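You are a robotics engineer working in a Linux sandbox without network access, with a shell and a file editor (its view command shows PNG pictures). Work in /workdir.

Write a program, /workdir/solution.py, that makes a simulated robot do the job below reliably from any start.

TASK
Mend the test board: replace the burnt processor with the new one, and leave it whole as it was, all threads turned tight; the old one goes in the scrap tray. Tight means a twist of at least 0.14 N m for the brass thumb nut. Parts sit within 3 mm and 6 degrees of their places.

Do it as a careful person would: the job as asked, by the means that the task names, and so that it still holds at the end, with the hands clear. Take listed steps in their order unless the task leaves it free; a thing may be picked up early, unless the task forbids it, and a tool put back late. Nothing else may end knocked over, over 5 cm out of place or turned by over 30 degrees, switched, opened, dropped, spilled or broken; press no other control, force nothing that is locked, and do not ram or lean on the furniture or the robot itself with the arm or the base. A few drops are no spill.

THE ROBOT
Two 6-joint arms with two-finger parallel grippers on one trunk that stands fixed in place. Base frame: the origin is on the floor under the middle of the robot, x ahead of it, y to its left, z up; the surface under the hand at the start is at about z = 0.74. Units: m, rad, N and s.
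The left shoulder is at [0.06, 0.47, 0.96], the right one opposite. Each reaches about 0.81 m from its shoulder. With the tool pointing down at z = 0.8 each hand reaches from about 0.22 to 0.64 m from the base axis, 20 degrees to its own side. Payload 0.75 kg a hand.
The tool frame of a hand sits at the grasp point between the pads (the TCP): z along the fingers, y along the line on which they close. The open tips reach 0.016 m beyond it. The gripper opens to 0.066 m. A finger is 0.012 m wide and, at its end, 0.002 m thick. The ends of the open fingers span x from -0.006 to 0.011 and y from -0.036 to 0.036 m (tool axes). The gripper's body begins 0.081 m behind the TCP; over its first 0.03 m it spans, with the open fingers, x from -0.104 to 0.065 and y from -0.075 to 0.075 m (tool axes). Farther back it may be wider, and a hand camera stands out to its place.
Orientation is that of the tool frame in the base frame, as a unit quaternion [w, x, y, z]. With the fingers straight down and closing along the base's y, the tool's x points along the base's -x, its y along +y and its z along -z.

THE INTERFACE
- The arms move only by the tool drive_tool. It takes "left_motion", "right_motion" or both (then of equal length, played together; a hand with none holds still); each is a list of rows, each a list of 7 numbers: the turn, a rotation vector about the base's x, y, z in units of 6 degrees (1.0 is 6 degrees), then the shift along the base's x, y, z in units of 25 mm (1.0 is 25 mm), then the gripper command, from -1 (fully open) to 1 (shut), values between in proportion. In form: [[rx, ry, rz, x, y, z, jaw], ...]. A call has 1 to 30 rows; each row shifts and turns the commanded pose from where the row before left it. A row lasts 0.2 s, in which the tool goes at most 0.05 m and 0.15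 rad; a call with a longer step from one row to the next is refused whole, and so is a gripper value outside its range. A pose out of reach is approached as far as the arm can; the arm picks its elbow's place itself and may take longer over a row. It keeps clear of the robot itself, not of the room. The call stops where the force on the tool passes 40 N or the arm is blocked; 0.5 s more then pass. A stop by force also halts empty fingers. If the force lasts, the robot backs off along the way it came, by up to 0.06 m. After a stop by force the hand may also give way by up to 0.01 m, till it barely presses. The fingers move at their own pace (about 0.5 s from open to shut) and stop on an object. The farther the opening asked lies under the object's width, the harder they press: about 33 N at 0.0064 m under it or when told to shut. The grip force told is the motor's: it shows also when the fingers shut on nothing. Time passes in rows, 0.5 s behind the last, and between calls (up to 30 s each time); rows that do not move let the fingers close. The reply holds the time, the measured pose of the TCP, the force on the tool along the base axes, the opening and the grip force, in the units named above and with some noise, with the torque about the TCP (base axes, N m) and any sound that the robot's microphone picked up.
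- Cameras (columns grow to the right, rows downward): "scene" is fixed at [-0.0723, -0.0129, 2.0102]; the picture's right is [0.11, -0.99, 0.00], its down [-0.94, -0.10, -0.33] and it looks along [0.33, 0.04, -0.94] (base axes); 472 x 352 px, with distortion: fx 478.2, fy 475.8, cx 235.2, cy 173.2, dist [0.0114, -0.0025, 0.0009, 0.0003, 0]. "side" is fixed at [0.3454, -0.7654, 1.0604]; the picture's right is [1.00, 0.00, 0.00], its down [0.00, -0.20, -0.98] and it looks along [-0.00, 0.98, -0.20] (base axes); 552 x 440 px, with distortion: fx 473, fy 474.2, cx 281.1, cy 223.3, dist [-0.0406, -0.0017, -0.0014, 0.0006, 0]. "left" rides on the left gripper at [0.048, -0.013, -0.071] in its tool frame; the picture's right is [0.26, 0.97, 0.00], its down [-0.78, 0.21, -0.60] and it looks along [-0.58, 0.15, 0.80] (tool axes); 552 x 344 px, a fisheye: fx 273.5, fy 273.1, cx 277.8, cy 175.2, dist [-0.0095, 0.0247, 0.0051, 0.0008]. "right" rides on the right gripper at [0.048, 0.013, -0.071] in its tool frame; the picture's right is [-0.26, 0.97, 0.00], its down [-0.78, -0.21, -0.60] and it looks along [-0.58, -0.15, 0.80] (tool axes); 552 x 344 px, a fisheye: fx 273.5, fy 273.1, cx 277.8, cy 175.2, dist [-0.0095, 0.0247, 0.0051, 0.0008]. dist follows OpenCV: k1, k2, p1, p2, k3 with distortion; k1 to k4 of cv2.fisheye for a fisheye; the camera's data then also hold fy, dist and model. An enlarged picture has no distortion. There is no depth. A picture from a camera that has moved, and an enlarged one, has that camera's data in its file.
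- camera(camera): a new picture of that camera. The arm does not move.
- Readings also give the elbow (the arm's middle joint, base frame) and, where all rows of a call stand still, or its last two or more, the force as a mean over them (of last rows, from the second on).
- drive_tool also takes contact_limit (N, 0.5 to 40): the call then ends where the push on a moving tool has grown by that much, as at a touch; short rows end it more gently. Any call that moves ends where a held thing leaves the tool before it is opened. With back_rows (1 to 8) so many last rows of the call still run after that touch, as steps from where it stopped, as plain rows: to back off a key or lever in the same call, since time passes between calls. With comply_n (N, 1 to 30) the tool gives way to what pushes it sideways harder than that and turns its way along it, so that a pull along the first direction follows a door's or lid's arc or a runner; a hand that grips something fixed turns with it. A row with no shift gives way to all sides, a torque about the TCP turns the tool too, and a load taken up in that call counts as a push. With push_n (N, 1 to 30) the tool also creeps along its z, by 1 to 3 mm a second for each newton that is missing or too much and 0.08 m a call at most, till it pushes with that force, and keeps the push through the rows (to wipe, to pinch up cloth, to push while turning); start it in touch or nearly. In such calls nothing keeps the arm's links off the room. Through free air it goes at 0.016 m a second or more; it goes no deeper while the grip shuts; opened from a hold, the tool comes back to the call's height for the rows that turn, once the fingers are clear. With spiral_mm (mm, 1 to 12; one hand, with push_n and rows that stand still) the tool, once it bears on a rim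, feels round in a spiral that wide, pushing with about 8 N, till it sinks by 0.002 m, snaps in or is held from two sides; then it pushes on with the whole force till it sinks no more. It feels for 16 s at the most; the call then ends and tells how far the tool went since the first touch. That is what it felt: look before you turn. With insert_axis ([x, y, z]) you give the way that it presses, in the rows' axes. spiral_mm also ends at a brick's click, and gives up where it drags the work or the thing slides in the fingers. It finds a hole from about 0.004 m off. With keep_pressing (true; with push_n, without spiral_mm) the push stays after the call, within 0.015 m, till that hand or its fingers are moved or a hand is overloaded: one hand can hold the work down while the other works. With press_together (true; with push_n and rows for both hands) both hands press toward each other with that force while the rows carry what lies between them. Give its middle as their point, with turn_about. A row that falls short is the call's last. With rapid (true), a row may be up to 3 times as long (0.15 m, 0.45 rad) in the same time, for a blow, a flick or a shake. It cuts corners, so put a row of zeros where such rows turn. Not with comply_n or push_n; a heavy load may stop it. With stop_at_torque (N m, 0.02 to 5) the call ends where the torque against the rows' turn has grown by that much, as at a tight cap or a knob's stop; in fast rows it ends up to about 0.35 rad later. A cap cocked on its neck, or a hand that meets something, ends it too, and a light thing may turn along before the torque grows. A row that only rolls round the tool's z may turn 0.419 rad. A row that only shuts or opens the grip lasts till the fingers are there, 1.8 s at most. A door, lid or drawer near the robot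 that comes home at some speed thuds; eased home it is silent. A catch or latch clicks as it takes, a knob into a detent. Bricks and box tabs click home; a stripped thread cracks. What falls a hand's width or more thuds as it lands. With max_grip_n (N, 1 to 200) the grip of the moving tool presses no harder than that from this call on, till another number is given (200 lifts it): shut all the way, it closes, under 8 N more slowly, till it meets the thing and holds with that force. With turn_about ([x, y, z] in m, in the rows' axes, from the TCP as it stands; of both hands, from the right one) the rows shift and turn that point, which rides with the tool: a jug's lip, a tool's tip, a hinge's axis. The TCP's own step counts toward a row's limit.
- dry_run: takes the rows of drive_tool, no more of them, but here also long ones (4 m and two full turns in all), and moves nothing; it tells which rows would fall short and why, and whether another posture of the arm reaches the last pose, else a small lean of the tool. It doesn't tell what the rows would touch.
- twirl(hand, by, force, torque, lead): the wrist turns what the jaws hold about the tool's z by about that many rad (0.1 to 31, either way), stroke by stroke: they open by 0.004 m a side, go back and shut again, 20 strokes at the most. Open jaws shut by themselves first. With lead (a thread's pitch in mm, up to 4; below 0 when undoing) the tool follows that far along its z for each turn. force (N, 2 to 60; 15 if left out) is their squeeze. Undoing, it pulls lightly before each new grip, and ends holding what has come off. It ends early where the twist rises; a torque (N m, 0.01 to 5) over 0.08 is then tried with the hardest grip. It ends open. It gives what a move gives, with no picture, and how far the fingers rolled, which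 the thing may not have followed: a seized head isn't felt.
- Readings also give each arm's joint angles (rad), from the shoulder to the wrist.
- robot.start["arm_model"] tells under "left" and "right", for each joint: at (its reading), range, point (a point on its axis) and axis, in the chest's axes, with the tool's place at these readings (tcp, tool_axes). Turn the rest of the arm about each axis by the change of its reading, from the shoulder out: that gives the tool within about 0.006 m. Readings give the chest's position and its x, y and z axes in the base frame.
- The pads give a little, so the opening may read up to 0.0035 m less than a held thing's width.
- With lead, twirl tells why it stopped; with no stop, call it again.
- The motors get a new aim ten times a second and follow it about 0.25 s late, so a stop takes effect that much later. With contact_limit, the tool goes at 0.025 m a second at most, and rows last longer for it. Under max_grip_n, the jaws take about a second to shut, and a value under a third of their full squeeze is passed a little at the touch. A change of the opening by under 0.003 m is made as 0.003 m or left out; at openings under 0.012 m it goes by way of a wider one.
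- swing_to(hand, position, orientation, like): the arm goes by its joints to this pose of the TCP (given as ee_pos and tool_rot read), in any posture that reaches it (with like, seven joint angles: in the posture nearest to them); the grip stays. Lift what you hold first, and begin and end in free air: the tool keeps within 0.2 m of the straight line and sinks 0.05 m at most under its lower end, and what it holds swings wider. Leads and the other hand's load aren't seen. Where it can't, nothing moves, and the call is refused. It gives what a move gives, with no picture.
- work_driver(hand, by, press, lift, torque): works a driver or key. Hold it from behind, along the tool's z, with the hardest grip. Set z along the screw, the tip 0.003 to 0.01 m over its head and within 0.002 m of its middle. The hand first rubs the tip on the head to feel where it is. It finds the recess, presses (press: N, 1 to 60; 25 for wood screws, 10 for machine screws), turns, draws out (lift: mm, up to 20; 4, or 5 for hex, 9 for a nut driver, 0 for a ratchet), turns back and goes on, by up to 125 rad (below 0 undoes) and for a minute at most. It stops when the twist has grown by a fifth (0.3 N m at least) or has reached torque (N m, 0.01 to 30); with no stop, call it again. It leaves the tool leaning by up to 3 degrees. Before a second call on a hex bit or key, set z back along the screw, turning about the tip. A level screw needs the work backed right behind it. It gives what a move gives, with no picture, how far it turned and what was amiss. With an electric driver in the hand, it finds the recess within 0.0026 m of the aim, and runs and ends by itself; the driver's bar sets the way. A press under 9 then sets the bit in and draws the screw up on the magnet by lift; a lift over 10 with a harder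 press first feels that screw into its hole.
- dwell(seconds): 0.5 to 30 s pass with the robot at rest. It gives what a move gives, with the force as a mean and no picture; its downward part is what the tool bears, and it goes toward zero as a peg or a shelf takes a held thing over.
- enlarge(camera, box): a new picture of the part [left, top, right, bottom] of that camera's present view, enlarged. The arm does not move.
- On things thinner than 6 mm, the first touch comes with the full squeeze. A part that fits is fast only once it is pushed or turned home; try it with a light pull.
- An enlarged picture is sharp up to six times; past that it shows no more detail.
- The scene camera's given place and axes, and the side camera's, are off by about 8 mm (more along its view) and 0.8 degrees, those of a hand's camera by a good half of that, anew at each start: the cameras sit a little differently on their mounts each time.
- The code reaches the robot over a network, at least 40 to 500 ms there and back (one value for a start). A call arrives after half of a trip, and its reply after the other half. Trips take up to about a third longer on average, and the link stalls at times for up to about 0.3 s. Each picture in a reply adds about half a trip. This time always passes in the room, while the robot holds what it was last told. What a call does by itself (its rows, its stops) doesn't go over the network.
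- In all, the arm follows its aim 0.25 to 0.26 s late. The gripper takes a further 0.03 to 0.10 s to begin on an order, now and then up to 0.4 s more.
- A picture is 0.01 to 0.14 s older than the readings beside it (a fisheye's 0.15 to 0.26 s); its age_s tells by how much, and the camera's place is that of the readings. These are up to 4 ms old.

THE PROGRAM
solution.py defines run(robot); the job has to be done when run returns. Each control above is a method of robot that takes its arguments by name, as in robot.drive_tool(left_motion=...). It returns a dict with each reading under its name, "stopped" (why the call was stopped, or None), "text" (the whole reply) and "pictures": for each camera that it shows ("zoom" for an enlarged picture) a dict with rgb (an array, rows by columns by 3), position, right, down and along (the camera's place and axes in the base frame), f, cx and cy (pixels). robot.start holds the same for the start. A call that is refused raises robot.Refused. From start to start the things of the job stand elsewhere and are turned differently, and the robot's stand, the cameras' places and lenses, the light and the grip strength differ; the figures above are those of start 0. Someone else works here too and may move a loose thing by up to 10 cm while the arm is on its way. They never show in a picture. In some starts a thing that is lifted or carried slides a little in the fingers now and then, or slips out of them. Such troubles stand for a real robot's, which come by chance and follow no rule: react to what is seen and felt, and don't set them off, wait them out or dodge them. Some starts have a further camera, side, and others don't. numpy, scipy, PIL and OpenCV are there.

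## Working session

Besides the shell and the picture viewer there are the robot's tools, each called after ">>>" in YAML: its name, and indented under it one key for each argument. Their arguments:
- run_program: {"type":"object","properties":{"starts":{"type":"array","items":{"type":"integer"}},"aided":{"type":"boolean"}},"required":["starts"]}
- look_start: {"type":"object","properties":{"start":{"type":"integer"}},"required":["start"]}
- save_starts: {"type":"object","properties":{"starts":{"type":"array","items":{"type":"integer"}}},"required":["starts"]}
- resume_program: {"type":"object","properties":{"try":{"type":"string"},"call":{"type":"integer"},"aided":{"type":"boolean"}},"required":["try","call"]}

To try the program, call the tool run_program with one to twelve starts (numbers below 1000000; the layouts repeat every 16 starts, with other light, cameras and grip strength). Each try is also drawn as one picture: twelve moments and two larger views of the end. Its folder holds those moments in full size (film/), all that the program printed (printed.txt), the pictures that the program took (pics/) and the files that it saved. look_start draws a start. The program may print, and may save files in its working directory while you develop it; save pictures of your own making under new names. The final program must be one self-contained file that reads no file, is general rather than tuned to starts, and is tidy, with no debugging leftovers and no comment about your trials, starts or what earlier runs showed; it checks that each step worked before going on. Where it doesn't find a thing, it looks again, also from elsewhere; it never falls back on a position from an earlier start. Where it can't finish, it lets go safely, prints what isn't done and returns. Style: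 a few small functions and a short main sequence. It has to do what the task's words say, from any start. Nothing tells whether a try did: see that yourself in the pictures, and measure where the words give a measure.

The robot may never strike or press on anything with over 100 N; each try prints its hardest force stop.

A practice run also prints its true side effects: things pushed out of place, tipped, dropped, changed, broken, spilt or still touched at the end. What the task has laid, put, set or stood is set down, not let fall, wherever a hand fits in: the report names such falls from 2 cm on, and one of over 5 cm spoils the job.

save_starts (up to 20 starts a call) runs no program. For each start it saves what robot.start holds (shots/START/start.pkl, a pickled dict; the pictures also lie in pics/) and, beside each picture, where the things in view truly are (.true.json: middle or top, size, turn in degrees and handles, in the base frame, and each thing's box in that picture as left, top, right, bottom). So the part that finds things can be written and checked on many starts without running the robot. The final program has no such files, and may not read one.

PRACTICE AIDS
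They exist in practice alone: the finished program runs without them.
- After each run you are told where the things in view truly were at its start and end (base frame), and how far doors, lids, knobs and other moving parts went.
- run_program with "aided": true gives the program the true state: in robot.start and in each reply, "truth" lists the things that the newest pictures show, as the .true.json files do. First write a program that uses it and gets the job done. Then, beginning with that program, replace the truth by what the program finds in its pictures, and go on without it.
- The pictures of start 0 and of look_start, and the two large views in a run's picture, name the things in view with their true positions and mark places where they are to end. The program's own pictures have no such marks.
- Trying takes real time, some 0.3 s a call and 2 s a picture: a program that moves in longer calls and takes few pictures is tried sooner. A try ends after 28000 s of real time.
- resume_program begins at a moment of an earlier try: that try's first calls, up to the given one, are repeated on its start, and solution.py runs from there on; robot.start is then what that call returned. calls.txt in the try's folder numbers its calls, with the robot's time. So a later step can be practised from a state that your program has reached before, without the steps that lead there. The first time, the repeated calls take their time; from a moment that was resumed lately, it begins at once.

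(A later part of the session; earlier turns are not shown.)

>>> run_program:
  starts: [0]
  aided: true

```text
start 0: the program ran to its end; ended at 4 s after 12 calls; force stops 0; side effects: none; picture: runs/003_start0/film.png
truly, at the start (base frame, m): new processor middle [0.267, 0.008, 0.755], turned -86.0 degrees; finned aluminium block middle [0.412, 0.112, 0.78], turned -90.0 degrees; black clamp bar middle [0.412, 0.112, 0.773], turned -90.0 degrees; brass thumb nut middle [0.412, 0.172, 0.788], turned -90.0 degrees; brass thumb nut middle [0.412, 0.052, 0.788], turned -90.0 degrees; rig scrap top [0.437, -0.088, 0.744], turned -90.0 degrees; pink chip rest middle [0.262, 0.317, 0.746], turned -90.0 degrees; pink chip rest middle [0.267, 0.008, 0.746], turned -86.0 degrees; scrap tray middle [0.437, -0.088, 0.751], turned -90.0 degrees; swab tube middle [0.315, 0.507, 0.781], turned -90.0 degrees; black blower middle [0.267, -0.265, 0.745], turned -98.0 degrees; disk caddy middle [0.387, -0.263, 0.745], turned -87.0 degrees; test board leaflet middle [0.689, 0.059, 0.873], turned -72.0 degrees; green swab lid middle [0.315, 0.563, 0.748], turned -90.0 degrees; yellow dusting brush middle [0.315, 0.62, 0.785], turned -90.0 degrees
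truly, at the end (base frame, m): new processor middle [0.267, 0.008, 0.755], turned -86.0 degrees; finned aluminium block middle [0.412, 0.112, 0.78], turned -90.0 degrees; black clamp bar middle [0.412, 0.112, 0.773], turned -90.0 degrees; brass thumb nut middle [0.412, 0.172, 0.788], turned -90.0 degrees; brass thumb nut middle [0.412, 0.052, 0.788], turned -90.0 degrees; rig scrap top [0.437, -0.088, 0.744], turned -90.0 degrees; pink chip rest middle [0.262, 0.317, 0.746], turned -90.0 degrees; swab tube middle [0.315, 0.507, 0.781], turned -90.0 degrees; black blower middle [0.267, -0.265, 0.745], turned -98.0 degrees; green swab lid middle [0.315, 0.563, 0.748], turned -90.0 degrees; disk caddy middle [0.387, -0.263, 0.745], turned -87.0 degrees; scrap tray middle [0.437, -0.088, 0.751], turned -90.0 degrees; pink chip rest middle [0.267, 0.008, 0.746], turned -86.0 degrees; yellow dusting brush middle [0.315, 0.62, 0.785], turned -90.0 degrees; copper heat pipe middle [0.497, -0.358, 0.753], turned -90.0 degrees; blue main board middle [0.327, -0.41, 0.748], turned -88.0 degrees
 "disk caddy", "centre": [0.387, -0.263, 0.745], "size": [0.07, 0.1, 0.01], "yaw": -87.0, "tilt": 0, "foot_top_z": [0.74, 0.749]}, {"name": "test board leaflet", "centre": [0.689, 0.059, 0.873], "size": [0.42, 0.193, 0.265], "yaw": -72.0, "tilt": 0, "foot_top_z": [0.74, 1.005]}, {"name": "green swab lid", "centre": [0.315, 0.563, 0.748], "size": [0.026, 0.026, 0.016], "yaw": -90.0, "tilt": 0, "foot_top_z": [0.74, 0.756]}, {"name": "yellow dusting brush", "centre": [0.315, 0.62, 0.785], "size": [0.027, 0.014, 0.09], "yaw": -90.0, "tilt": 0, "foot_top_z": [0.74, 0.83]}]
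1.90 times; it has an f, cx and cy of its own
{'position': array([ 0.3454, -0.7654,  1.0604]), 'right': array([1.    , 0.0035, 0.    ]), 'down': array([ 7.000e-04, -2.032e-01, -9.791e-01]), 'along': array([-0.0035,  0.9791, -0.2032]), 'f': 898.1, 'cx': 0.3, 'cy': 178.7, 'age_s': 0.046, 'rgb': (443, 552, 3)}
time: 2.3
left_ee_pos: [0.348, 0.33, 0.9885]
left_tool_rot: [-0.01, 0.002, 1.0, 0.005]
left_force: [9.4, -4.3, 2.8]
left_torque: [0.15, 0.29, 0.02]
left_grip_width: 0.0661
left_grasp_force: 0.2
left_joint angles: [0.454, -0.082, 0.0, 1.908, 0.0, 1.339, 0.449]
left_elbow: [0.0911, 0.4549, 1.264]
right_ee_pos: [0.2839, -0.1499, 1.0555]
right_tool_rot: [-0.008, -0.003, 1.0, -0.011]
right_force: [7.6, 10.7, 3.4]
right_torque: [-0.3, 0.07, -0.02]
right_grip_width: 0.0661
right_grasp_force: 0.0
right_joint angles: [0.96, 0.124, 0.0, 1.431, 0.0, 1.614, 0.955]
right_elbow: [0.115, -0.3911, 1.25]
left joints allow a turn about the tool's z of: [3.491, -2.618]
right joints allow a turn about the tool's z of: [2.094, -4.014]
chest position: [0.0, 0.0002, 0.96]
chest axes: [[1.0, 0.0, 0.0], [0.0, 1.0, 0.0], [0.0, 0.0, 1.0]]
dict_keys(['stopped', 'text', 'time', 'left_ee_pos', 'left_tool_rot', 'left_force', 'left_torque', 'left_grip_width', 'left_grasp_force', 'left_joint angles', 'left_elbow', 'right_ee_pos', 'right_tool_rot', 'right_force', 'right_torque', 'right_grip_width', 'right_grasp_force', 'right_joint angles', 'right_elbow', "left joints allow a turn about the tool's z of", "right joints allow a turn about the tool's z of", 'chest position', 'chest axes', 'truth', 'pictures']) dict_keys([])
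4.89 times; it has an f, cx and cy of its own
{'position': array([ 0.2367, -0.1358,  1.1257]), 'right': array([ 0.2518,  0.9675, -0.0246]), 'down': array([ 0.7844, -0.1891,  0.5907]), 'along': array([ 0.5668, -0.168 , -0.8065]), 'f': 1337.9, 'cx': -63.2, 'cy': 1075.4, 'age_s': 0.191, 'rgb': (552, 552, 3)}
```

```bash
cd /workdir; ls -R runs/003_start0 | head -60; cat runs/003_start0/calls.txt; mkdir -p tools; cat > tools/mont.py <<'EOF'
import sys
from PIL import Image, ImageDraw
def mont(files,out='/tmp/m.png',cols=3,scale=1.0):
    ims=[Image.open(f).convert('RGB') for f in files]
    ims=[i.resize((int(i.width*scale),int(i.height*scale)),Image.LANCZOS) if scale!=1 else i for i in ims]
    w=max(i.width for i in ims);h=max(i.height for i in ims)
    rows=(len(ims)+cols-1)//cols
    W=Image.new('RGB',(w*min(cols,len(ims)),h*rows))
    for k,i in enumerate(ims):
        W.paste(i,(w*(k%cols),h*(k//cols)))
        ImageDraw.Draw(W).text((w*(k%cols)+2,h*(k//cols)+2),'/'.join(files[k].split('/')[-3:]).replace('/pics/',' '),fill=(0,255,0))
    W.save(out)
if __name__=='__main__':
    mont(sys.argv[3:],cols=int(sys.argv[1]),scale=float(sys.argv[2]))
EOF
python3 tools/mont.py 3 1 $(ls runs/003_start0/pics/*zoom*.png)
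```

```text
runs/003_start0:
calls.txt
film
film.png
pics
printed.txt
solution.py

runs/003_start0/film:
00_0s.png
01_0s.png
02_0s.png
03_0s.png
04_0s.png
05_0s.png
06_4s.png
07_4s.png
08_4s.png
09_4s.png
10_4s.png
11_4s.png

runs/003_start0/pics:
000_left.json
000_left.png
000_right.json
000_right.png
000_scene.json
000_scene.png
000_side.json
000_side.png
001_zoom.json
001_zoom.png
002_zoom.json
002_zoom.png
003_zoom.json
003_zoom.png
005_zoom.json
005_zoom.png
006_zoom.json
006_zoom.png
007_zoom.json
007_zoom.png
008_zoom.json
008_zoom.png
009_zoom.json
009_zoom.png
010_zoom.json
010_zoom.png
011_zoom.json
011_zoom.png
012_zoom.json
012_zoom.png
1 0.1 s enlarge
2 0.4 s enlarge
3 0.6 s enlarge
4 2.3 s drive_tool
5 2.4 s enlarge
6 2.7 s enlarge
7 2.9 s enlarge
8 3.1 s enlarge
9 3.4 s enlarge
10 3.6 s enlarge
11 3.9 s enlarge
12 4.1 s enlarge
```

View /tmp/m.png

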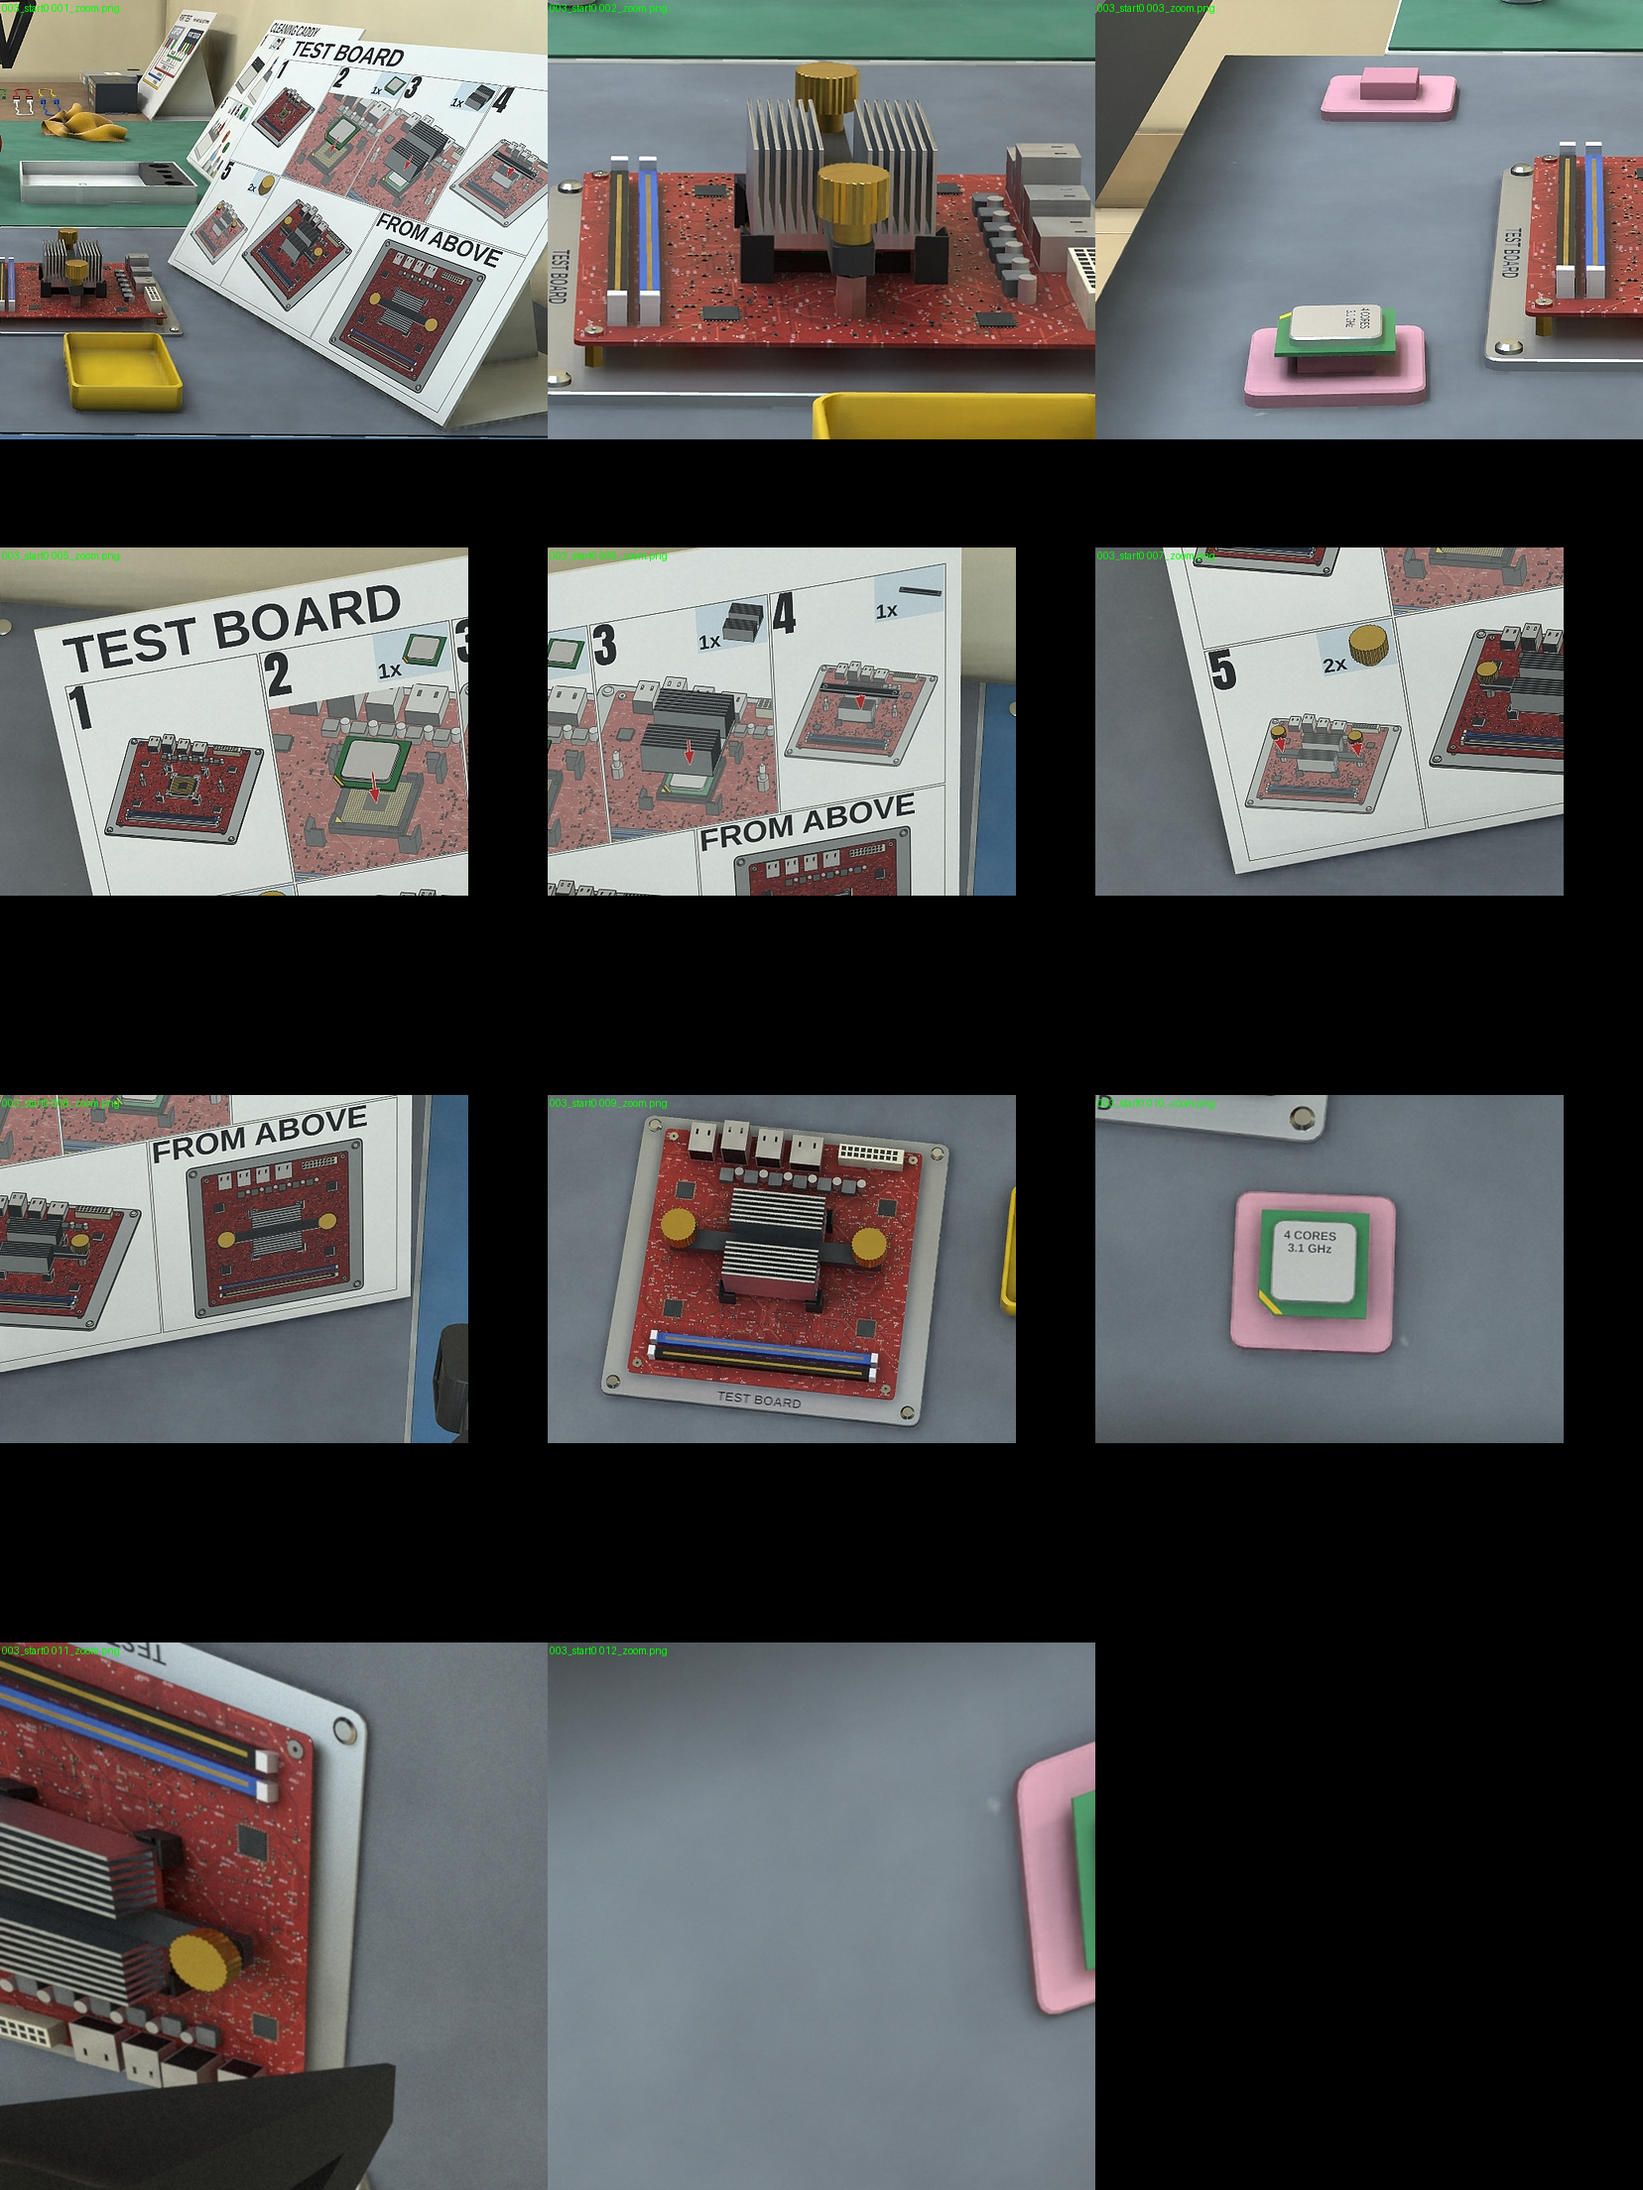

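```bash
cd /workdir
cat > solution.py <<'EOF'
import numpy as np, json, pickle
from scipy.spatial.transform import Rotation as Rot
def rot(q): return Rot.from_quat([q[1],q[2],q[3],q[0]])
DOWN=Rot.from_matrix(np.diag([-1.,1,-1]))
def run(robot):
    s=robot.start
    cmd={h:[np.array(s[h+'_ee_pos']),rot(s[h+'_tool_rot'])] for h in ('left','right')}
    def go(h,p,R,jaw=-1,hold=0,step=0.02,**kw):
        dp=np.array(p)-cmd[h][0]; dr=(R*cmd[h][1].inv()).as_rotvec()
        n=int(max(1,np.ceil(np.linalg.norm(dp)/step),np.ceil(np.linalg.norm(dr)/0.12)))
        rows=[list(np.degrees(dr)/6/n)+list(dp/0.025/n)+[jaw]]*n+[[0]*6+[jaw]]*hold
        r=robot.drive_tool(**{h+'_motion':rows},**kw)
        cmd[h]=[np.array(p),R]
        print(h,np.round(p,4),'err mm',np.round((np.array(r[h+'_ee_pos'])-p)*1e3,1),'deg',np.round(np.degrees((rot(r[h+'_tool_rot'])*R.inv()).as_rotvec()),2),r[h+'_force'],r[h+'_torque'],r[h+'_grip_width'],r['time'],r['stopped'])
        return r
    go('right',[0.3,-0.3,1.0],DOWN)
    b=np.array([0.412,0.112,0])
    r=go('left',b+[-0.06,0,0.98],DOWN); print(r['left_ee_pos'],r['left_tool_rot'],r['left_joint angles'])
    robot.camera(camera='left')
    r=robot.enlarge(camera='left',box=[140,0,420,200])
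    print(r['pictures']['zoom']['position'],r['left_ee_pos'])
    go('left',b+[-0.04,0,0.90],DOWN)
    robot.camera(camera='left')
    robot.enlarge(camera='left',box=[100,0,450,240])
    go('left',b+[0,0.06,0.85],DOWN)
    robot.camera(camera='left')
    p=b+[0,0.06,0.85]
    for ax in range(3):
        for d in [1,2,3,4,5,4,3,2,1,0,-1,-2,-3,-4,-5,0]:
            go('left',p+np.eye(3)[ax]*d*1e-3,DOWN)
    go('left',p,DOWN,hold=10)
    go('left',p,DOWN,jaw=0.3,hold=3)
    robot.camera(camera='left')
    go('left',p,DOWN,jaw=1,hold=3)
    robot.camera(camera='left')
    for tgt in ([0.462,0.002,0.80],[0.462,0.022,0.80],[0.462,0.032,0.80]):
        dp=np.array(tgt)-cmd['left'][0]
        r=robot.dry_run(left_motion=[[0,0,0]+list(dp/0.025)+[1]])
        print(r['text'])
EOF
```

```text
(no output)
```

>>> run_program:
  starts: [0]

```text
start 0: the program crashed; ended at 6 s after 4 calls; force stops 0; side effects: none; picture: runs/004_start0/film.png
truly, at the start (base frame, m): new processor middle [0.267, 0.008, 0.755], turned -86.0 degrees; finned aluminium block middle [0.412, 0.112, 0.78], turned -90.0 degrees; black clamp bar middle [0.412, 0.112, 0.773], turned -90.0 degrees; brass thumb nut middle [0.412, 0.172, 0.788], turned -90.0 degrees; brass thumb nut middle [0.412, 0.052, 0.788], turned -90.0 degrees; rig scrap top [0.437, -0.088, 0.744], turned -90.0 degrees; pink chip rest middle [0.262, 0.317, 0.746], turned -90.0 degrees; pink chip rest middle [0.267, 0.008, 0.746], turned -86.0 degrees; scrap tray middle [0.437, -0.088, 0.751], turned -90.0 degrees; swab tube middle [0.315, 0.507, 0.781], turned -90.0 degrees; black blower middle [0.267, -0.265, 0.745], turned -98.0 degrees; disk caddy middle [0.387, -0.263, 0.745], turned -87.0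 degrees; test board leaflet middle [0.689, 0.059, 0.873], turned -72.0 degrees; green swab lid middle [0.315, 0.563, 0.748], turned -90.0 degrees; yellow dusting brush middle [0.315, 0.62, 0.785], turned -90.0 degrees
truly, at the end (base frame, m): new processor middle [0.267, 0.008, 0.755], turned -86.0 degrees; finned aluminium block middle [0.412, 0.112, 0.78], turned -90.0 degrees; black clamp bar middle [0.412, 0.112, 0.773], turned -90.0 degrees; brass thumb nut middle [0.412, 0.172, 0.788], turned -90.0 degrees; brass thumb nut middle [0.412, 0.052, 0.788], turned -90.0 degrees; rig scrap top [0.437, -0.088, 0.744], turned -90.0 degrees; black blower middle [0.267, -0.265, 0.745], turned -98.0 degrees; pink chip rest middle [0.267, 0.008, 0.746], turned -86.0 degrees; disk caddy middle [0.387, -0.263, 0.745], turned -87.0 degrees; blue main board middle [0.327, -0.41, 0.748], turned -88.0 degrees; scrap tray middle [0.437, -0.088, 0.751], turned -90.0 degrees; copper heat pipe middle [0.497, -0.358, 0.753], turned -90.0 degrees; pink chip rest middle [0.262, 0.317, 0.746], turned -90.0 degrees; pink cooler rest middle [0.497, -0.36, 0.748], turned -90.0 degrees; test board leaflet middle [0.689, 0.059, 0.873], turned -72.0 degrees; left lid hinge middle [0.597, -0.395, 0.766], turned -95.0 degrees
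right [ 0.3 -0.3  1. ] err mm [0.1 2.1 2.7] deg [ 0.11  0.46 -0.11] [8.0, 5.4, 2.9] [-0.22, 0.21, -0.01] 0.0661 3.2 None
left [0.352 0.112 0.98 ] err mm [-1.   1.4 -0.5] deg [ 0.   -0.23  0.  ] [-7.3, 8.6, -3.2] [-0.31, -0.09, 0.01] 0.0661 5.1 None
[0.351, 0.1134, 0.9795] [0.002, 0.0, 1.0, 0.0] [0.887, 0.365, 0.0, 1.34, -0.002, 1.436, 0.885]
Traceback (most recent call last):
  File "solution.py", line 21, in run
    print(r['pictures']['zoom']['position'],r['left_ee_pos'])
                                            ~^^^^^^^^^^^^^^^
KeyError: 'left_ee_pos'
```

```bash
cd /workdir; sed -i "s/print(r\['pictures'\]\['zoom'\]\['position'\],r\['left_ee_pos'\])/print(r.keys(), robot.camera(camera='left').keys())/" solution.py
```

```text
(no output)
```

>>> run_program:
  starts: [0]
  aided: true

```text
start 0: the program ran to its end; ended at 59 s after 66 calls; force stops 0; side effects: none; picture: runs/005_start0/film.png
truly, at the start (base frame, m): new processor middle [0.267, 0.008, 0.755], turned -86.0 degrees; finned aluminium block middle [0.412, 0.112, 0.78], turned -90.0 degrees; black clamp bar middle [0.412, 0.112, 0.773], turned -90.0 degrees; brass thumb nut middle [0.412, 0.172, 0.788], turned -90.0 degrees; brass thumb nut middle [0.412, 0.052, 0.788], turned -90.0 degrees; rig scrap top [0.437, -0.088, 0.744], turned -90.0 degrees; pink chip rest middle [0.262, 0.317, 0.746], turned -90.0 degrees; pink chip rest middle [0.267, 0.008, 0.746], turned -86.0 degrees; scrap tray middle [0.437, -0.088, 0.751], turned -90.0 degrees; swab tube middle [0.315, 0.507, 0.781], turned -90.0 degrees; black blower middle [0.267, -0.265, 0.745], turned -98.0 degrees; disk caddy middle [0.387, -0.263, 0.745], turned -87.0 degrees; test board leaflet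 middle [0.689, 0.059, 0.873], turned -72.0 degrees; green swab lid middle [0.315, 0.563, 0.748], turned -90.0 degrees; yellow dusting brush middle [0.315, 0.62, 0.785], turned -90.0 degrees
truly, at the end (base frame, m): new processor middle [0.267, 0.008, 0.755], turned -86.0 degrees; finned aluminium block middle [0.412, 0.112, 0.78], turned -90.0 degrees; black clamp bar middle [0.412, 0.112, 0.773], turned -90.0 degrees; brass thumb nut middle [0.412, 0.172, 0.788], turned -90.0 degrees; brass thumb nut middle [0.412, 0.052, 0.788], turned -90.0 degrees; rig scrap top [0.437, -0.088, 0.744], turned -90.0 degrees; pink chip rest middle [0.262, 0.317, 0.746], turned -90.0 degrees; pink chip rest middle [0.267, 0.008, 0.746], turned -86.0 degrees; black blower middle [0.267, -0.265, 0.745], turned -98.0 degrees; disk caddy middle [0.387, -0.263, 0.745], turned -87.0 degrees; scrap tray middle [0.437, -0.088, 0.751], turned -90.0 degrees; blue main board middle [0.327, -0.41, 0.748], turned -88.0 degrees; test board leaflet middle [0.689, 0.059, 0.873], turned -72.0 degrees; copper heat pipe middle [0.497, -0.358, 0.753], turned -90.0 degrees; pink cooler rest middle [0.497, -0.36, 0.748], turned -90.0 degrees; swab tube middle [0.315, 0.507, 0.781], turned -90.0 degrees
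 0.4 -3.8] deg [0.23 0.11 0.11] [2.4, -3.1, -0.7] [-0.06, -0.06, 0.02] 0.0661 39.7 None
left [0.412 0.172 0.853] err mm [-2.   0.5 -4.8] deg [0.23 0.11 0.11] [2.3, -2.8, -2.1] [-0.16, -0.21, 0.0] 0.0661 40.6 None
left [0.412 0.172 0.854] err mm [-2.4  0.8 -5.7] deg [0.34 0.23 0.11] [1.8, -1.4, -3.8] [-0.2, -0.25, -0.02] 0.0661 41.5 None
left [0.412 0.172 0.855] err mm [-2.8  1.2 -6.5] deg [0.34 0.34 0.11] [1.7, -1.8, -3.1] [-0.2, -0.25, -0.02] 0.0661 42.3 None
left [0.412 0.172 0.854] err mm [-2.9  1.2 -5.4] deg [0.34 0.34 0.11] [2.0, -2.2, -2.5] [-0.04, -0.08, 0.03] 0.0661 43.2 None
left [0.412 0.172 0.853] err mm [-2.9  1.2 -4.3] deg [0.34 0.34 0.11] [2.4, -3.3, -1.2] [0.12, 0.09, 0.03] 0.0661 44.1 None
left [0.412 0.172 0.852] err mm [-2.8  1.2 -3.2] deg [0.34 0.34 0.11] [2.9, -2.7, -0.2] [0.19, 0.23, 0.04] 0.0661 44.9 None
left [0.412 0.172 0.851] err mm [-2.5  0.9 -2.2] deg [0.34 0.23 0.11] [3.2, -3.3, -0.4] [0.21, 0.22, 0.01] 0.0661 45.8 None
left [0.412 0.172 0.85 ] err mm [-2.   0.6 -1.3] deg [0.23 0.   0.11] [3.4, -3.3, 0.7] [0.2, 0.22, -0.02] 0.0661 46.7 None
left [0.412 0.172 0.849] err mm [-1.9  0.6 -0.6] deg [0.11 0.   0.11] [1.6, -2.3, 1.6] [0.16, 0.2, 0.03] 0.0661 47.5 None
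left [0.412 0.172 0.848] err mm [-1.6  0.3  0.4] deg [ 0.   -0.11  0.11] [1.7, -2.5, 2.7] [0.22, 0.23, 0.02] 0.0661 48.4 None
left [0.412 0.172 0.847] err mm [-1.3  0.2  1.3] deg [ 0.   -0.23  0.11] [0.6, -0.8, 2.1] [0.22, 0.23, 0.04] 0.0661 49.3 None
left [0.412 0.172 0.846] err mm [-1.4  0.3  1.5] deg [-0.11 -0.34  0.11] [3.2, -2.5, 3.0] [0.19, 0.24, 0.01] 0.0661 50.2 None
left [0.412 0.172 0.845] err mm [-1.3  0.3  2.2] deg [-0.11 -0.34  0.11] [2.9, -2.0, 2.9] [0.22, 0.21, 0.03] 0.0661 51.0 None
left [0.412 0.172 0.85 ] err mm [-2.   1.  -3.1] deg [ 0.   -0.11  0.11] [0.5, -1.9, -1.5] [-0.2, -0.26, 0.02] 0.0661 51.9 None
left [0.412 0.172 0.85 ] err mm [-2.1  1.2 -3.1] deg [ 0.11 -0.11  0.11] [0.5, -1.7, -0.9] [-0.16, -0.22, 0.0] 0.0661 54.8 None
left [0.412 0.172 0.85 ] err mm [-3.1  2.1 -3. ] deg [ 0.34  0.34 -0.11] [-0.2, -0.4, 0.0] [0.19, 0.23, 0.0] 0.0232 56.5 None
left [0.412 0.172 0.85 ] err mm [-2.9  2.  -2.8] deg [0.23 0.34 0.  ] [-2.1, 2.7, -0.2] [0.03, 0.04, 0.01] 0.0 58.4 None
left hand would fall short: row 1 (row 1: joint 2 at its end (1 is at the shoulder); short by 0.013 m and 0.0 rad; no clear posture reaches the last pose from here; it does with the tool turned by [-0.524, 0.0, 0.0] rad about the base axes)
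every row is in reach
every row is in reach
```

```bash
cd /workdir; cut -c1-130 runs/005_start0/printed.txt | head -42; ls runs/005_start0/pics | grep png;  python3 tools/mont.py 3 1 $(ls runs/005_start0/pics/*.png | grep -v 000_ | grep -v 005_)
```

```text
right [ 0.3 -0.3  1. ] err mm [0.1 2.1 2.7] deg [ 0.11  0.46 -0.11] [8.0, 5.4, 2.9] [-0.22, 0.21, -0.01] 0.0661 3.2 None
left [0.352 0.112 0.98 ] err mm [-1.   1.4 -0.5] deg [ 0.   -0.23  0.  ] [-7.3, 8.6, -3.2] [-0.31, -0.09, 0.01] 0.0661 5.1 None
[0.351, 0.1134, 0.9795] [0.002, 0.0, 1.0, 0.0] [0.887, 0.365, 0.0, 1.34, -0.002, 1.436, 0.885]
dict_keys(['stopped', 'text', '1.52 times; it has an f, cx and cy of its own', 'truth', 'pictures']) dict_keys(['stopped', 'text',
left [0.372 0.112 0.9  ] err mm [-0.7 -0.4  3.6] deg [-0.23 -0.34  0.11] [0.9, -1.4, 3.1] [0.17, 0.24, 0.05] 0.0661 7.5 None
left [0.412 0.172 0.85 ] err mm [ 0.6 -0.9  3. ] deg [-0.23 -0.46  0.23] [2.2, -0.7, 3.7] [0.18, 0.2, -0.02] 0.0661 9.7 None
left [0.413 0.172 0.85 ] err mm [-0.6 -0.6  2.6] deg [-0.23 -0.46  0.11] [0.1, -0.1, 4.1] [0.22, 0.18, 0.0] 0.0661 10.8 None
left [0.414 0.172 0.85 ] err mm [-1.4 -0.3  2.5] deg [-0.23 -0.34  0.  ] [-2.4, 2.8, 2.5] [0.02, -0.03, -0.01] 0.0661 11.7 None
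left [0.415 0.172 0.85 ] err mm [-1.7  0.5  1.8] deg [-0.11 -0.34  0.  ] [-4.8, 4.9, 0.8] [-0.02, -0.11, -0.02] 0.0661 12.6 None
left [0.416 0.172 0.85 ] err mm [-2.9  0.7  0.7] deg [ 0.   -0.23  0.  ] [-9.3, 6.9, 0.4] [-0.19, -0.26, -0.01] 0.0661 13.4 None
left [0.417 0.172 0.85 ] err mm [-3.2  0.7  0.3] deg [ 0.   -0.23  0.  ] [-8.5, 6.8, 0.9] [-0.18, -0.29, -0.01] 0.0661 14.3 None
left [0.416 0.172 0.85 ] err mm [-2.   0.8  0.3] deg [ 0.   -0.23  0.  ] [-0.8, 1.3, 0.7] [0.0, -0.01, -0.02] 0.0661 15.2 None
left [0.415 0.172 0.85 ] err mm [-1.1  0.8  0.2] deg [ 0.   -0.23  0.  ] [1.3, -1.3, 1.4] [0.08, 0.07, 0.0] 0.0661 16.0 None
left [0.414 0.172 0.85 ] err mm [-0.4  1.1 -0.2] deg [ 0.   -0.23  0.  ] [4.7, -3.8, 1.5] [0.18, 0.15, -0.01] 0.0661 16.9 None
left [0.413 0.172 0.85 ] err mm [-0.3  2.2 -1.6] deg [0.11 0.   0.  ] [5.1, -4.1, 1.1] [0.23, 0.23, -0.06] 0.0661 17.8 None
left [0.412 0.172 0.85 ] err mm [-0.4  2.2 -2.6] deg [0.23 0.11 0.11] [6.6, -4.7, 0.2] [0.22, 0.24, -0.01] 0.0661 18.6 None
left [0.411 0.172 0.85 ] err mm [ 0.5  2.3 -2.6] deg [0.23 0.11 0.11] [5.3, -4.7, 0.3] [0.21, 0.21, -0.03] 0.0661 19.5 None
left [0.41  0.172 0.85 ] err mm [-0.5  1.5 -3.3] deg [0.34 0.11 0.11] [6.9, -5.3, -0.5] [0.24, 0.18, -0.03] 0.0661 20.4 None
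left [0.409 0.172 0.85 ] err mm [-0.1  1.9 -4.2] deg [0.34 0.23 0.11] [7.3, -5.5, 0.2] [0.22, 0.23, 0.0] 0.0661 21.3 None
left [0.408 0.172 0.85 ] err mm [-0.6  2.3 -5.3] deg [0.46 0.34 0.11] [7.8, -6.5, -1.8] [0.22, 0.23, -0.04] 0.0661 22.2 None
left [0.407 0.172 0.85 ] err mm [-1.   2.6 -6.4] deg [0.46 0.46 0.11] [9.4, -7.4, -1.3] [0.21, 0.22, -0.03] 0.0661 23.1 None
left [0.412 0.172 0.85 ] err mm [-4.4  1.3 -4.6] deg [0.46 0.23 0.  ] [-5.2, 3.7, -3.0] [-0.18, -0.26, 0.0] 0.0661 23.9 None
left [0.412 0.173 0.85 ] err mm [-3.9  0.6 -4.3] deg [0.34 0.23 0.  ] [-2.5, 1.7, -2.4] [-0.11, -0.18, -0.02] 0.0661 24.8 None
left [0.412 0.174 0.85 ] err mm [-3.   0.5 -4.2] deg [0.34 0.23 0.  ] [0.6, -0.7, -1.8] [-0.04, -0.1, 0.0] 0.0661 25.7 None
left [0.412 0.175 0.85 ] err mm [-2.   0.3 -4.2] deg [0.34 0.23 0.  ] [7.1, -5.3, -0.3] [0.22, 0.21, -0.01] 0.0661 26.6 None
left [0.412 0.176 0.85 ] err mm [-2.  -0.5 -4.3] deg [0.34 0.23 0.  ] [5.8, -6.5, -0.8] [0.19, 0.18, -0.03] 0.0661 27.5 None
left [0.412 0.177 0.85 ] err mm [-1.4 -0.7 -4.1] deg [0.34 0.23 0.  ] [5.9, -5.3, -1.7] [0.1, 0.02, 0.0] 0.0661 28.3 None
left [0.412 0.176 0.85 ] err mm [-2.5  1.1 -4.8] deg [0.34 0.34 0.  ] [5.8, -4.1, -0.4] [0.17, 0.17, 0.03] 0.0661 29.2 None
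left [0.412 0.175 0.85 ] err mm [-2.6  2.1 -4.7] deg [0.34 0.34 0.  ] [3.0, -2.1, -0.5] [0.13, 0.1, 0.0] 0.0661 30.1 None
left [0.412 0.174 0.85 ] err mm [-2.5  3.1 -4.6] deg [0.34 0.34 0.  ] [-0.2, 0.3, -1.7] [0.03, -0.02, -0.02] 0.0661 30.9 None
left [0.412 0.173 0.85 ] err mm [-2.8  3.6 -4.5] deg [0.34 0.34 0.11] [-3.6, 3.1, -2.0] [-0.09, -0.1, 0.0] 0.0661 31.8 None
left [0.412 0.172 0.85 ] err mm [-2.5  4.1 -4.3] deg [0.34 0.34 0.11] [-3.7, 4.1, -0.9] [-0.15, -0.17, -0.03] 0.0661 32.7 None
left [0.412 0.171 0.85 ] err mm [-2.5  3.3 -3.2] deg [0.23 0.11 0.11] [-4.8, 5.0, -2.1] [-0.17, -0.22, -0.04] 0.0661 33.6 None
left [0.412 0.17  0.85 ] err mm [-2.3  4.1 -3. ] deg [0.23 0.11 0.11] [-5.3, 5.3, -0.9] [-0.15, -0.24, -0.04] 0.0661 34.5 None
left [0.412 0.169 0.85 ] err mm [-2.2  3.9 -2.1] deg [0.23 0.   0.11] [-5.4, 5.3, -1.2] [-0.19, -0.24, -0.03] 0.0661 35.3 None
left [0.412 0.168 0.85 ] err mm [-2.3  3.2 -1. ] deg [ 0.11 -0.11  0.11] [-7.0, 5.7, 0.2] [-0.15, -0.19, -0.02] 0.0661 36.2 None
left [0.412 0.167 0.85 ] err mm [-1.4  2.8  0. ] deg [ 0.   -0.23  0.11] [-8.8, 6.8, 0.6] [-0.2, -0.21, -0.04] 0.0661 37.1 None
left [0.412 0.172 0.85 ] err mm [-1.5 -0.3 -1.1] deg [ 0.11 -0.11  0.  ] [4.6, -3.5, 1.2] [0.2, 0.21, -0.02] 0.0661 38.0 None
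left [0.412 0.172 0.851] err mm [-1.9  0.4 -2.8] deg [0.23 0.   0.11] [2.8, -2.2, -1.2] [0.04, 0.06, 0.01] 0.0661 38.8 None
left [0.412 0.172 0.852] err mm [-2.   0.4 -3.8] deg [0.23 0.11 0.11] [2.4, -3.1, -0.7] [-0.06, -0.06, 0.02] 0.0661 39.7 None
left [0.412 0.172 0.853] err mm [-2.   0.5 -4.8] deg [0.23 0.11 0.11] [2.3, -2.8, -2.1] [-0.16, -0.21, 0.0] 0.0661 40.6 None
left [0.412 0.172 0.854] err mm [-2.4  0.8 -5.7] deg [0.34 0.23 0.11] [1.8, -1.4, -3.8] [-0.2, -0.25, -0.02] 0.0661 41.5 None
000_left.png
000_right.png
000_scene.png
000_side.png
004_left.png
005_zoom.png
006_left.png
008_left.png
009_zoom.png
011_left.png
071_left.png
073_left.pngTraceback (most recent call last):
  File "/workdir/tools/mont.py", line 14, in <module>
    mont(sys.argv[3:],cols=int(sys.argv[1]),scale=float(sys.argv[2]))
    ~~~~^^^^^^^^^^^^^^^^^^^^^^^^^^^^^^^^^^^^^^^^^^^^^^^^^^^^^^^^^^^^^
  File "/workdir/tools/mont.py", line 6, in mont
    w=max(i.width for i in ims);h=max(i.height for i in ims)
ValueError: max() iterable argument is empty
```

View /tmp/m.png

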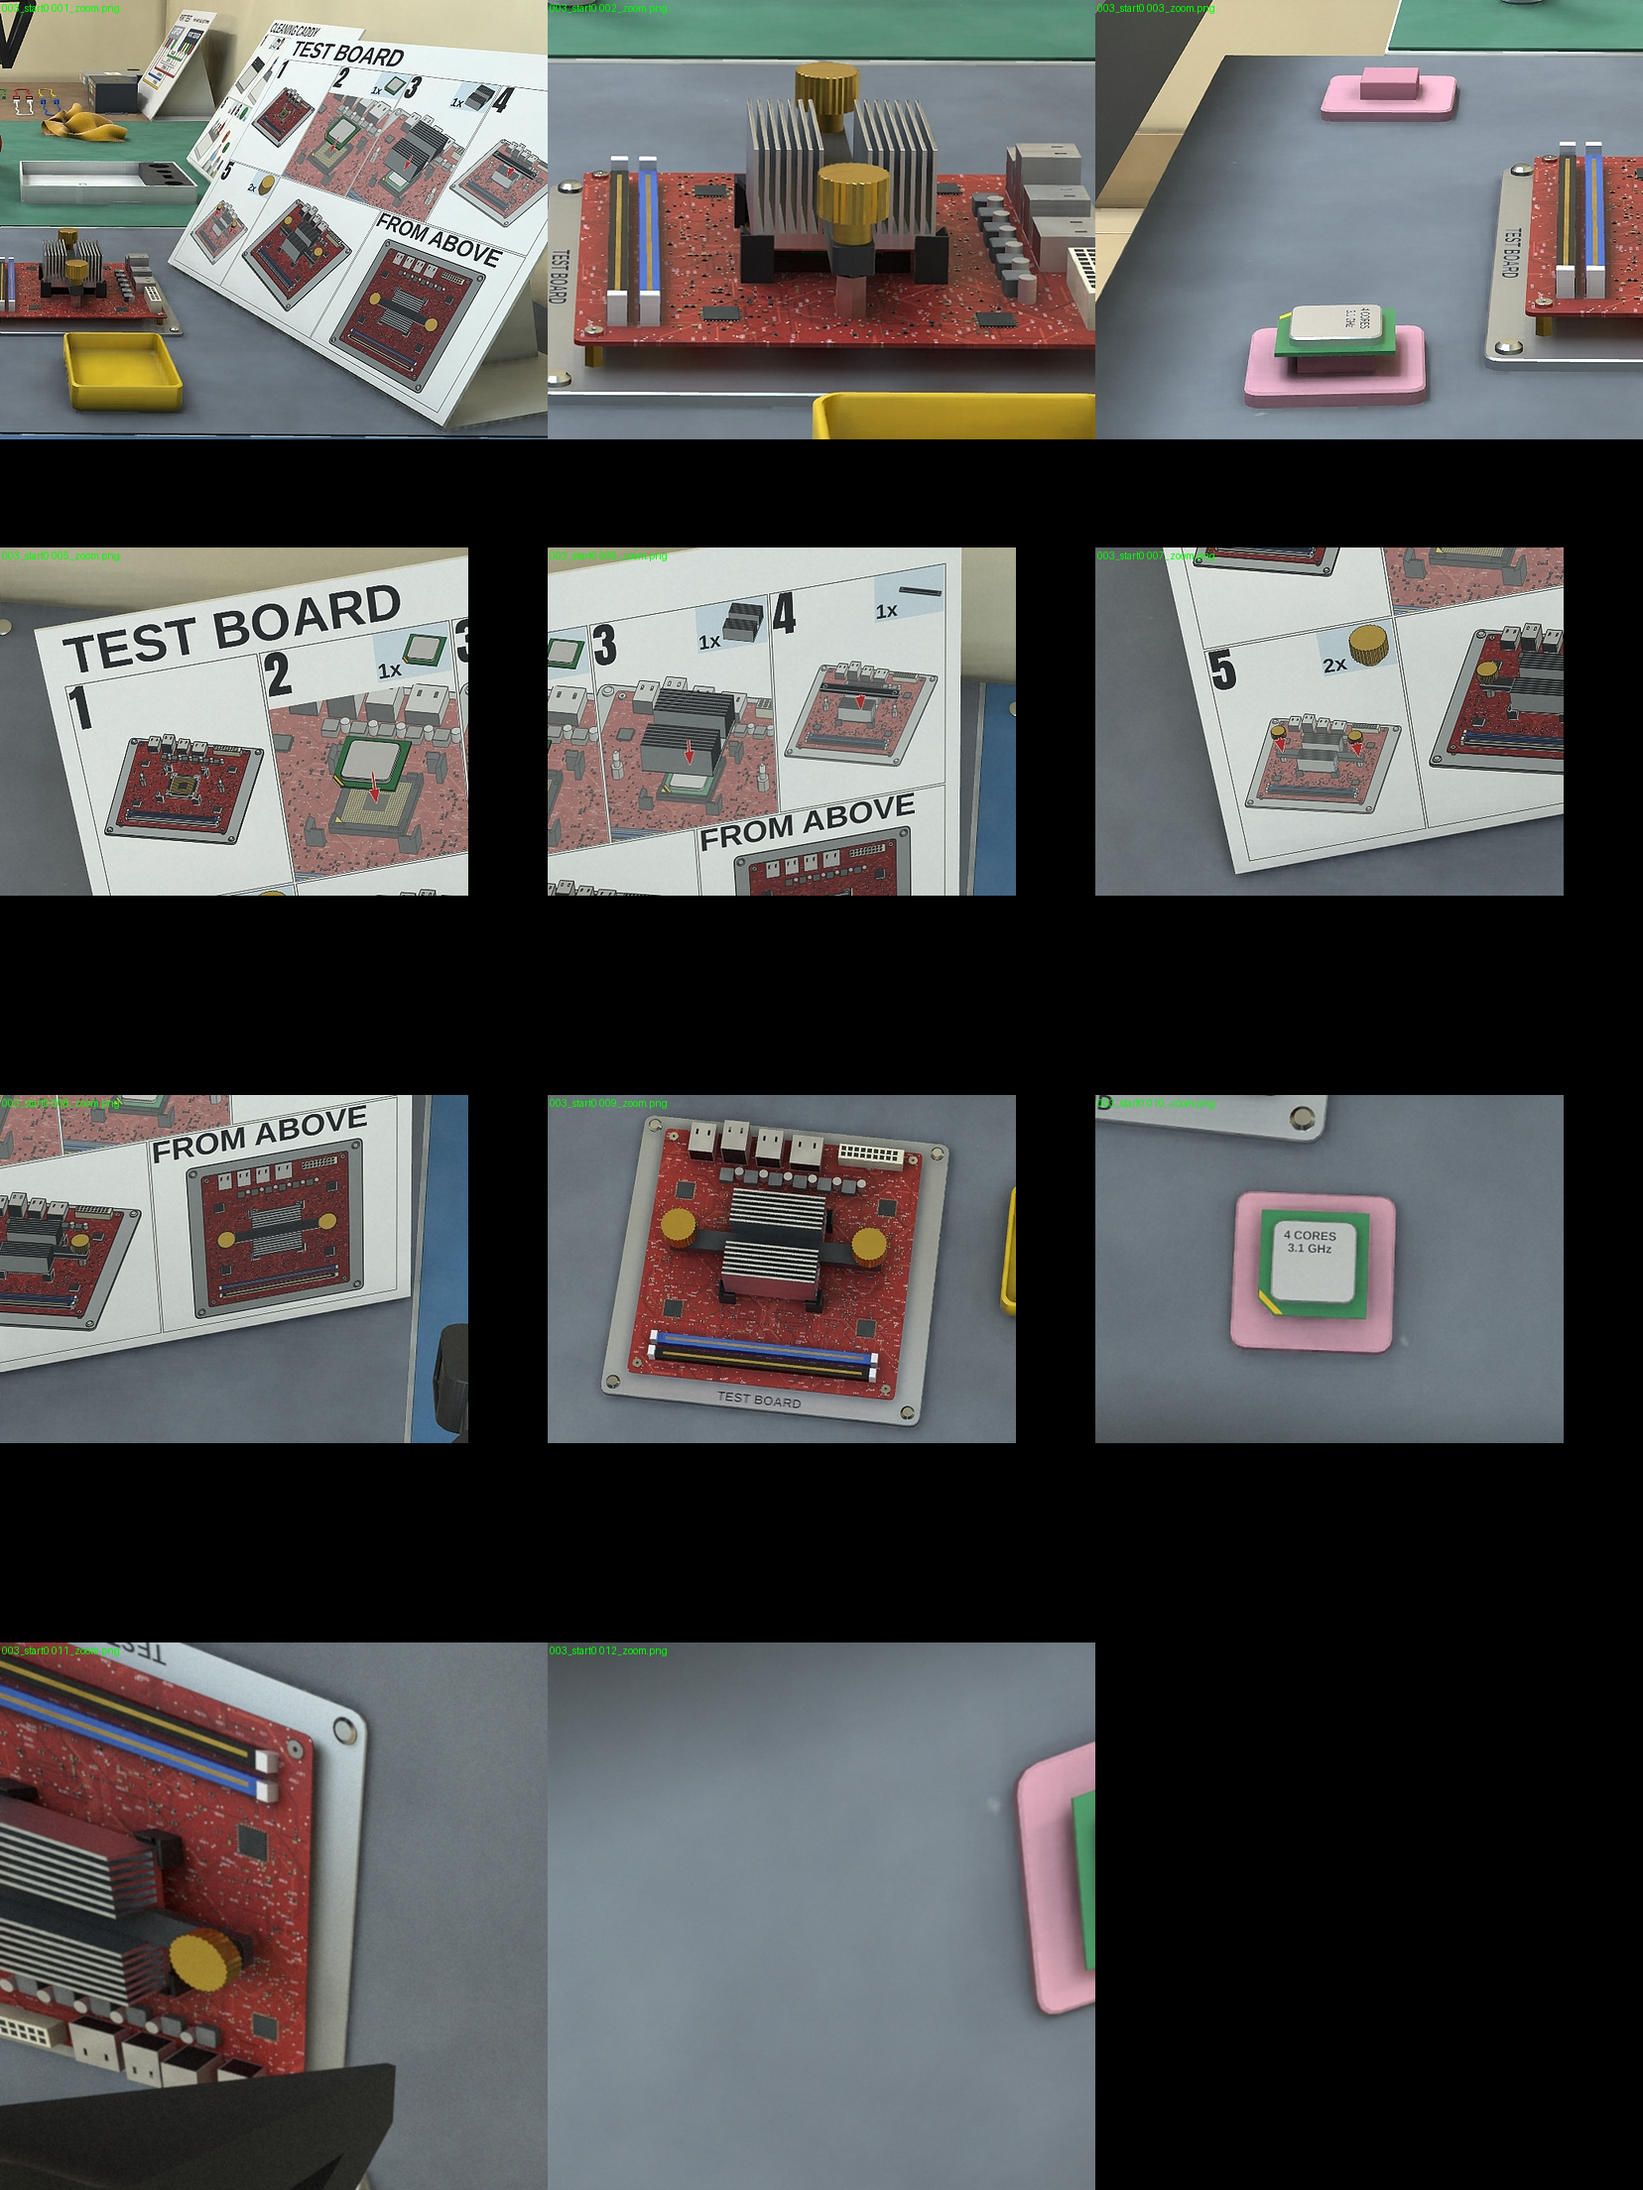

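```bash
cd /workdir; P=runs/005_start0/pics; rm /tmp/m.png; python3 tools/mont.py 3 1 $P/004_left.png $P/008_left.png $P/011_left.png $P/009_zoom.png $P/071_left.png $P/073_left.png; cat $P/009_zoom.json; grep -n "dict_keys" runs/005_start0/printed.txt
```

```text
{"position": [0.3233, 0.0987, 0.974], "right": [-0.2569, 0.9664, -0.007], "down": [0.7701, 0.209, 0.6027], "along": [0.584, 0.1494, -0.798], "f": 312.7, "cx": 281.9, "cy": 370.6, "age_s": 0.199}4:dict_keys(['stopped', 'text', '1.52 times; it has an f, cx and cy of its own', 'truth', 'pictures']) dict_keys(['stopped', 'text', 'taken', 'truth', 'pictures'])
```

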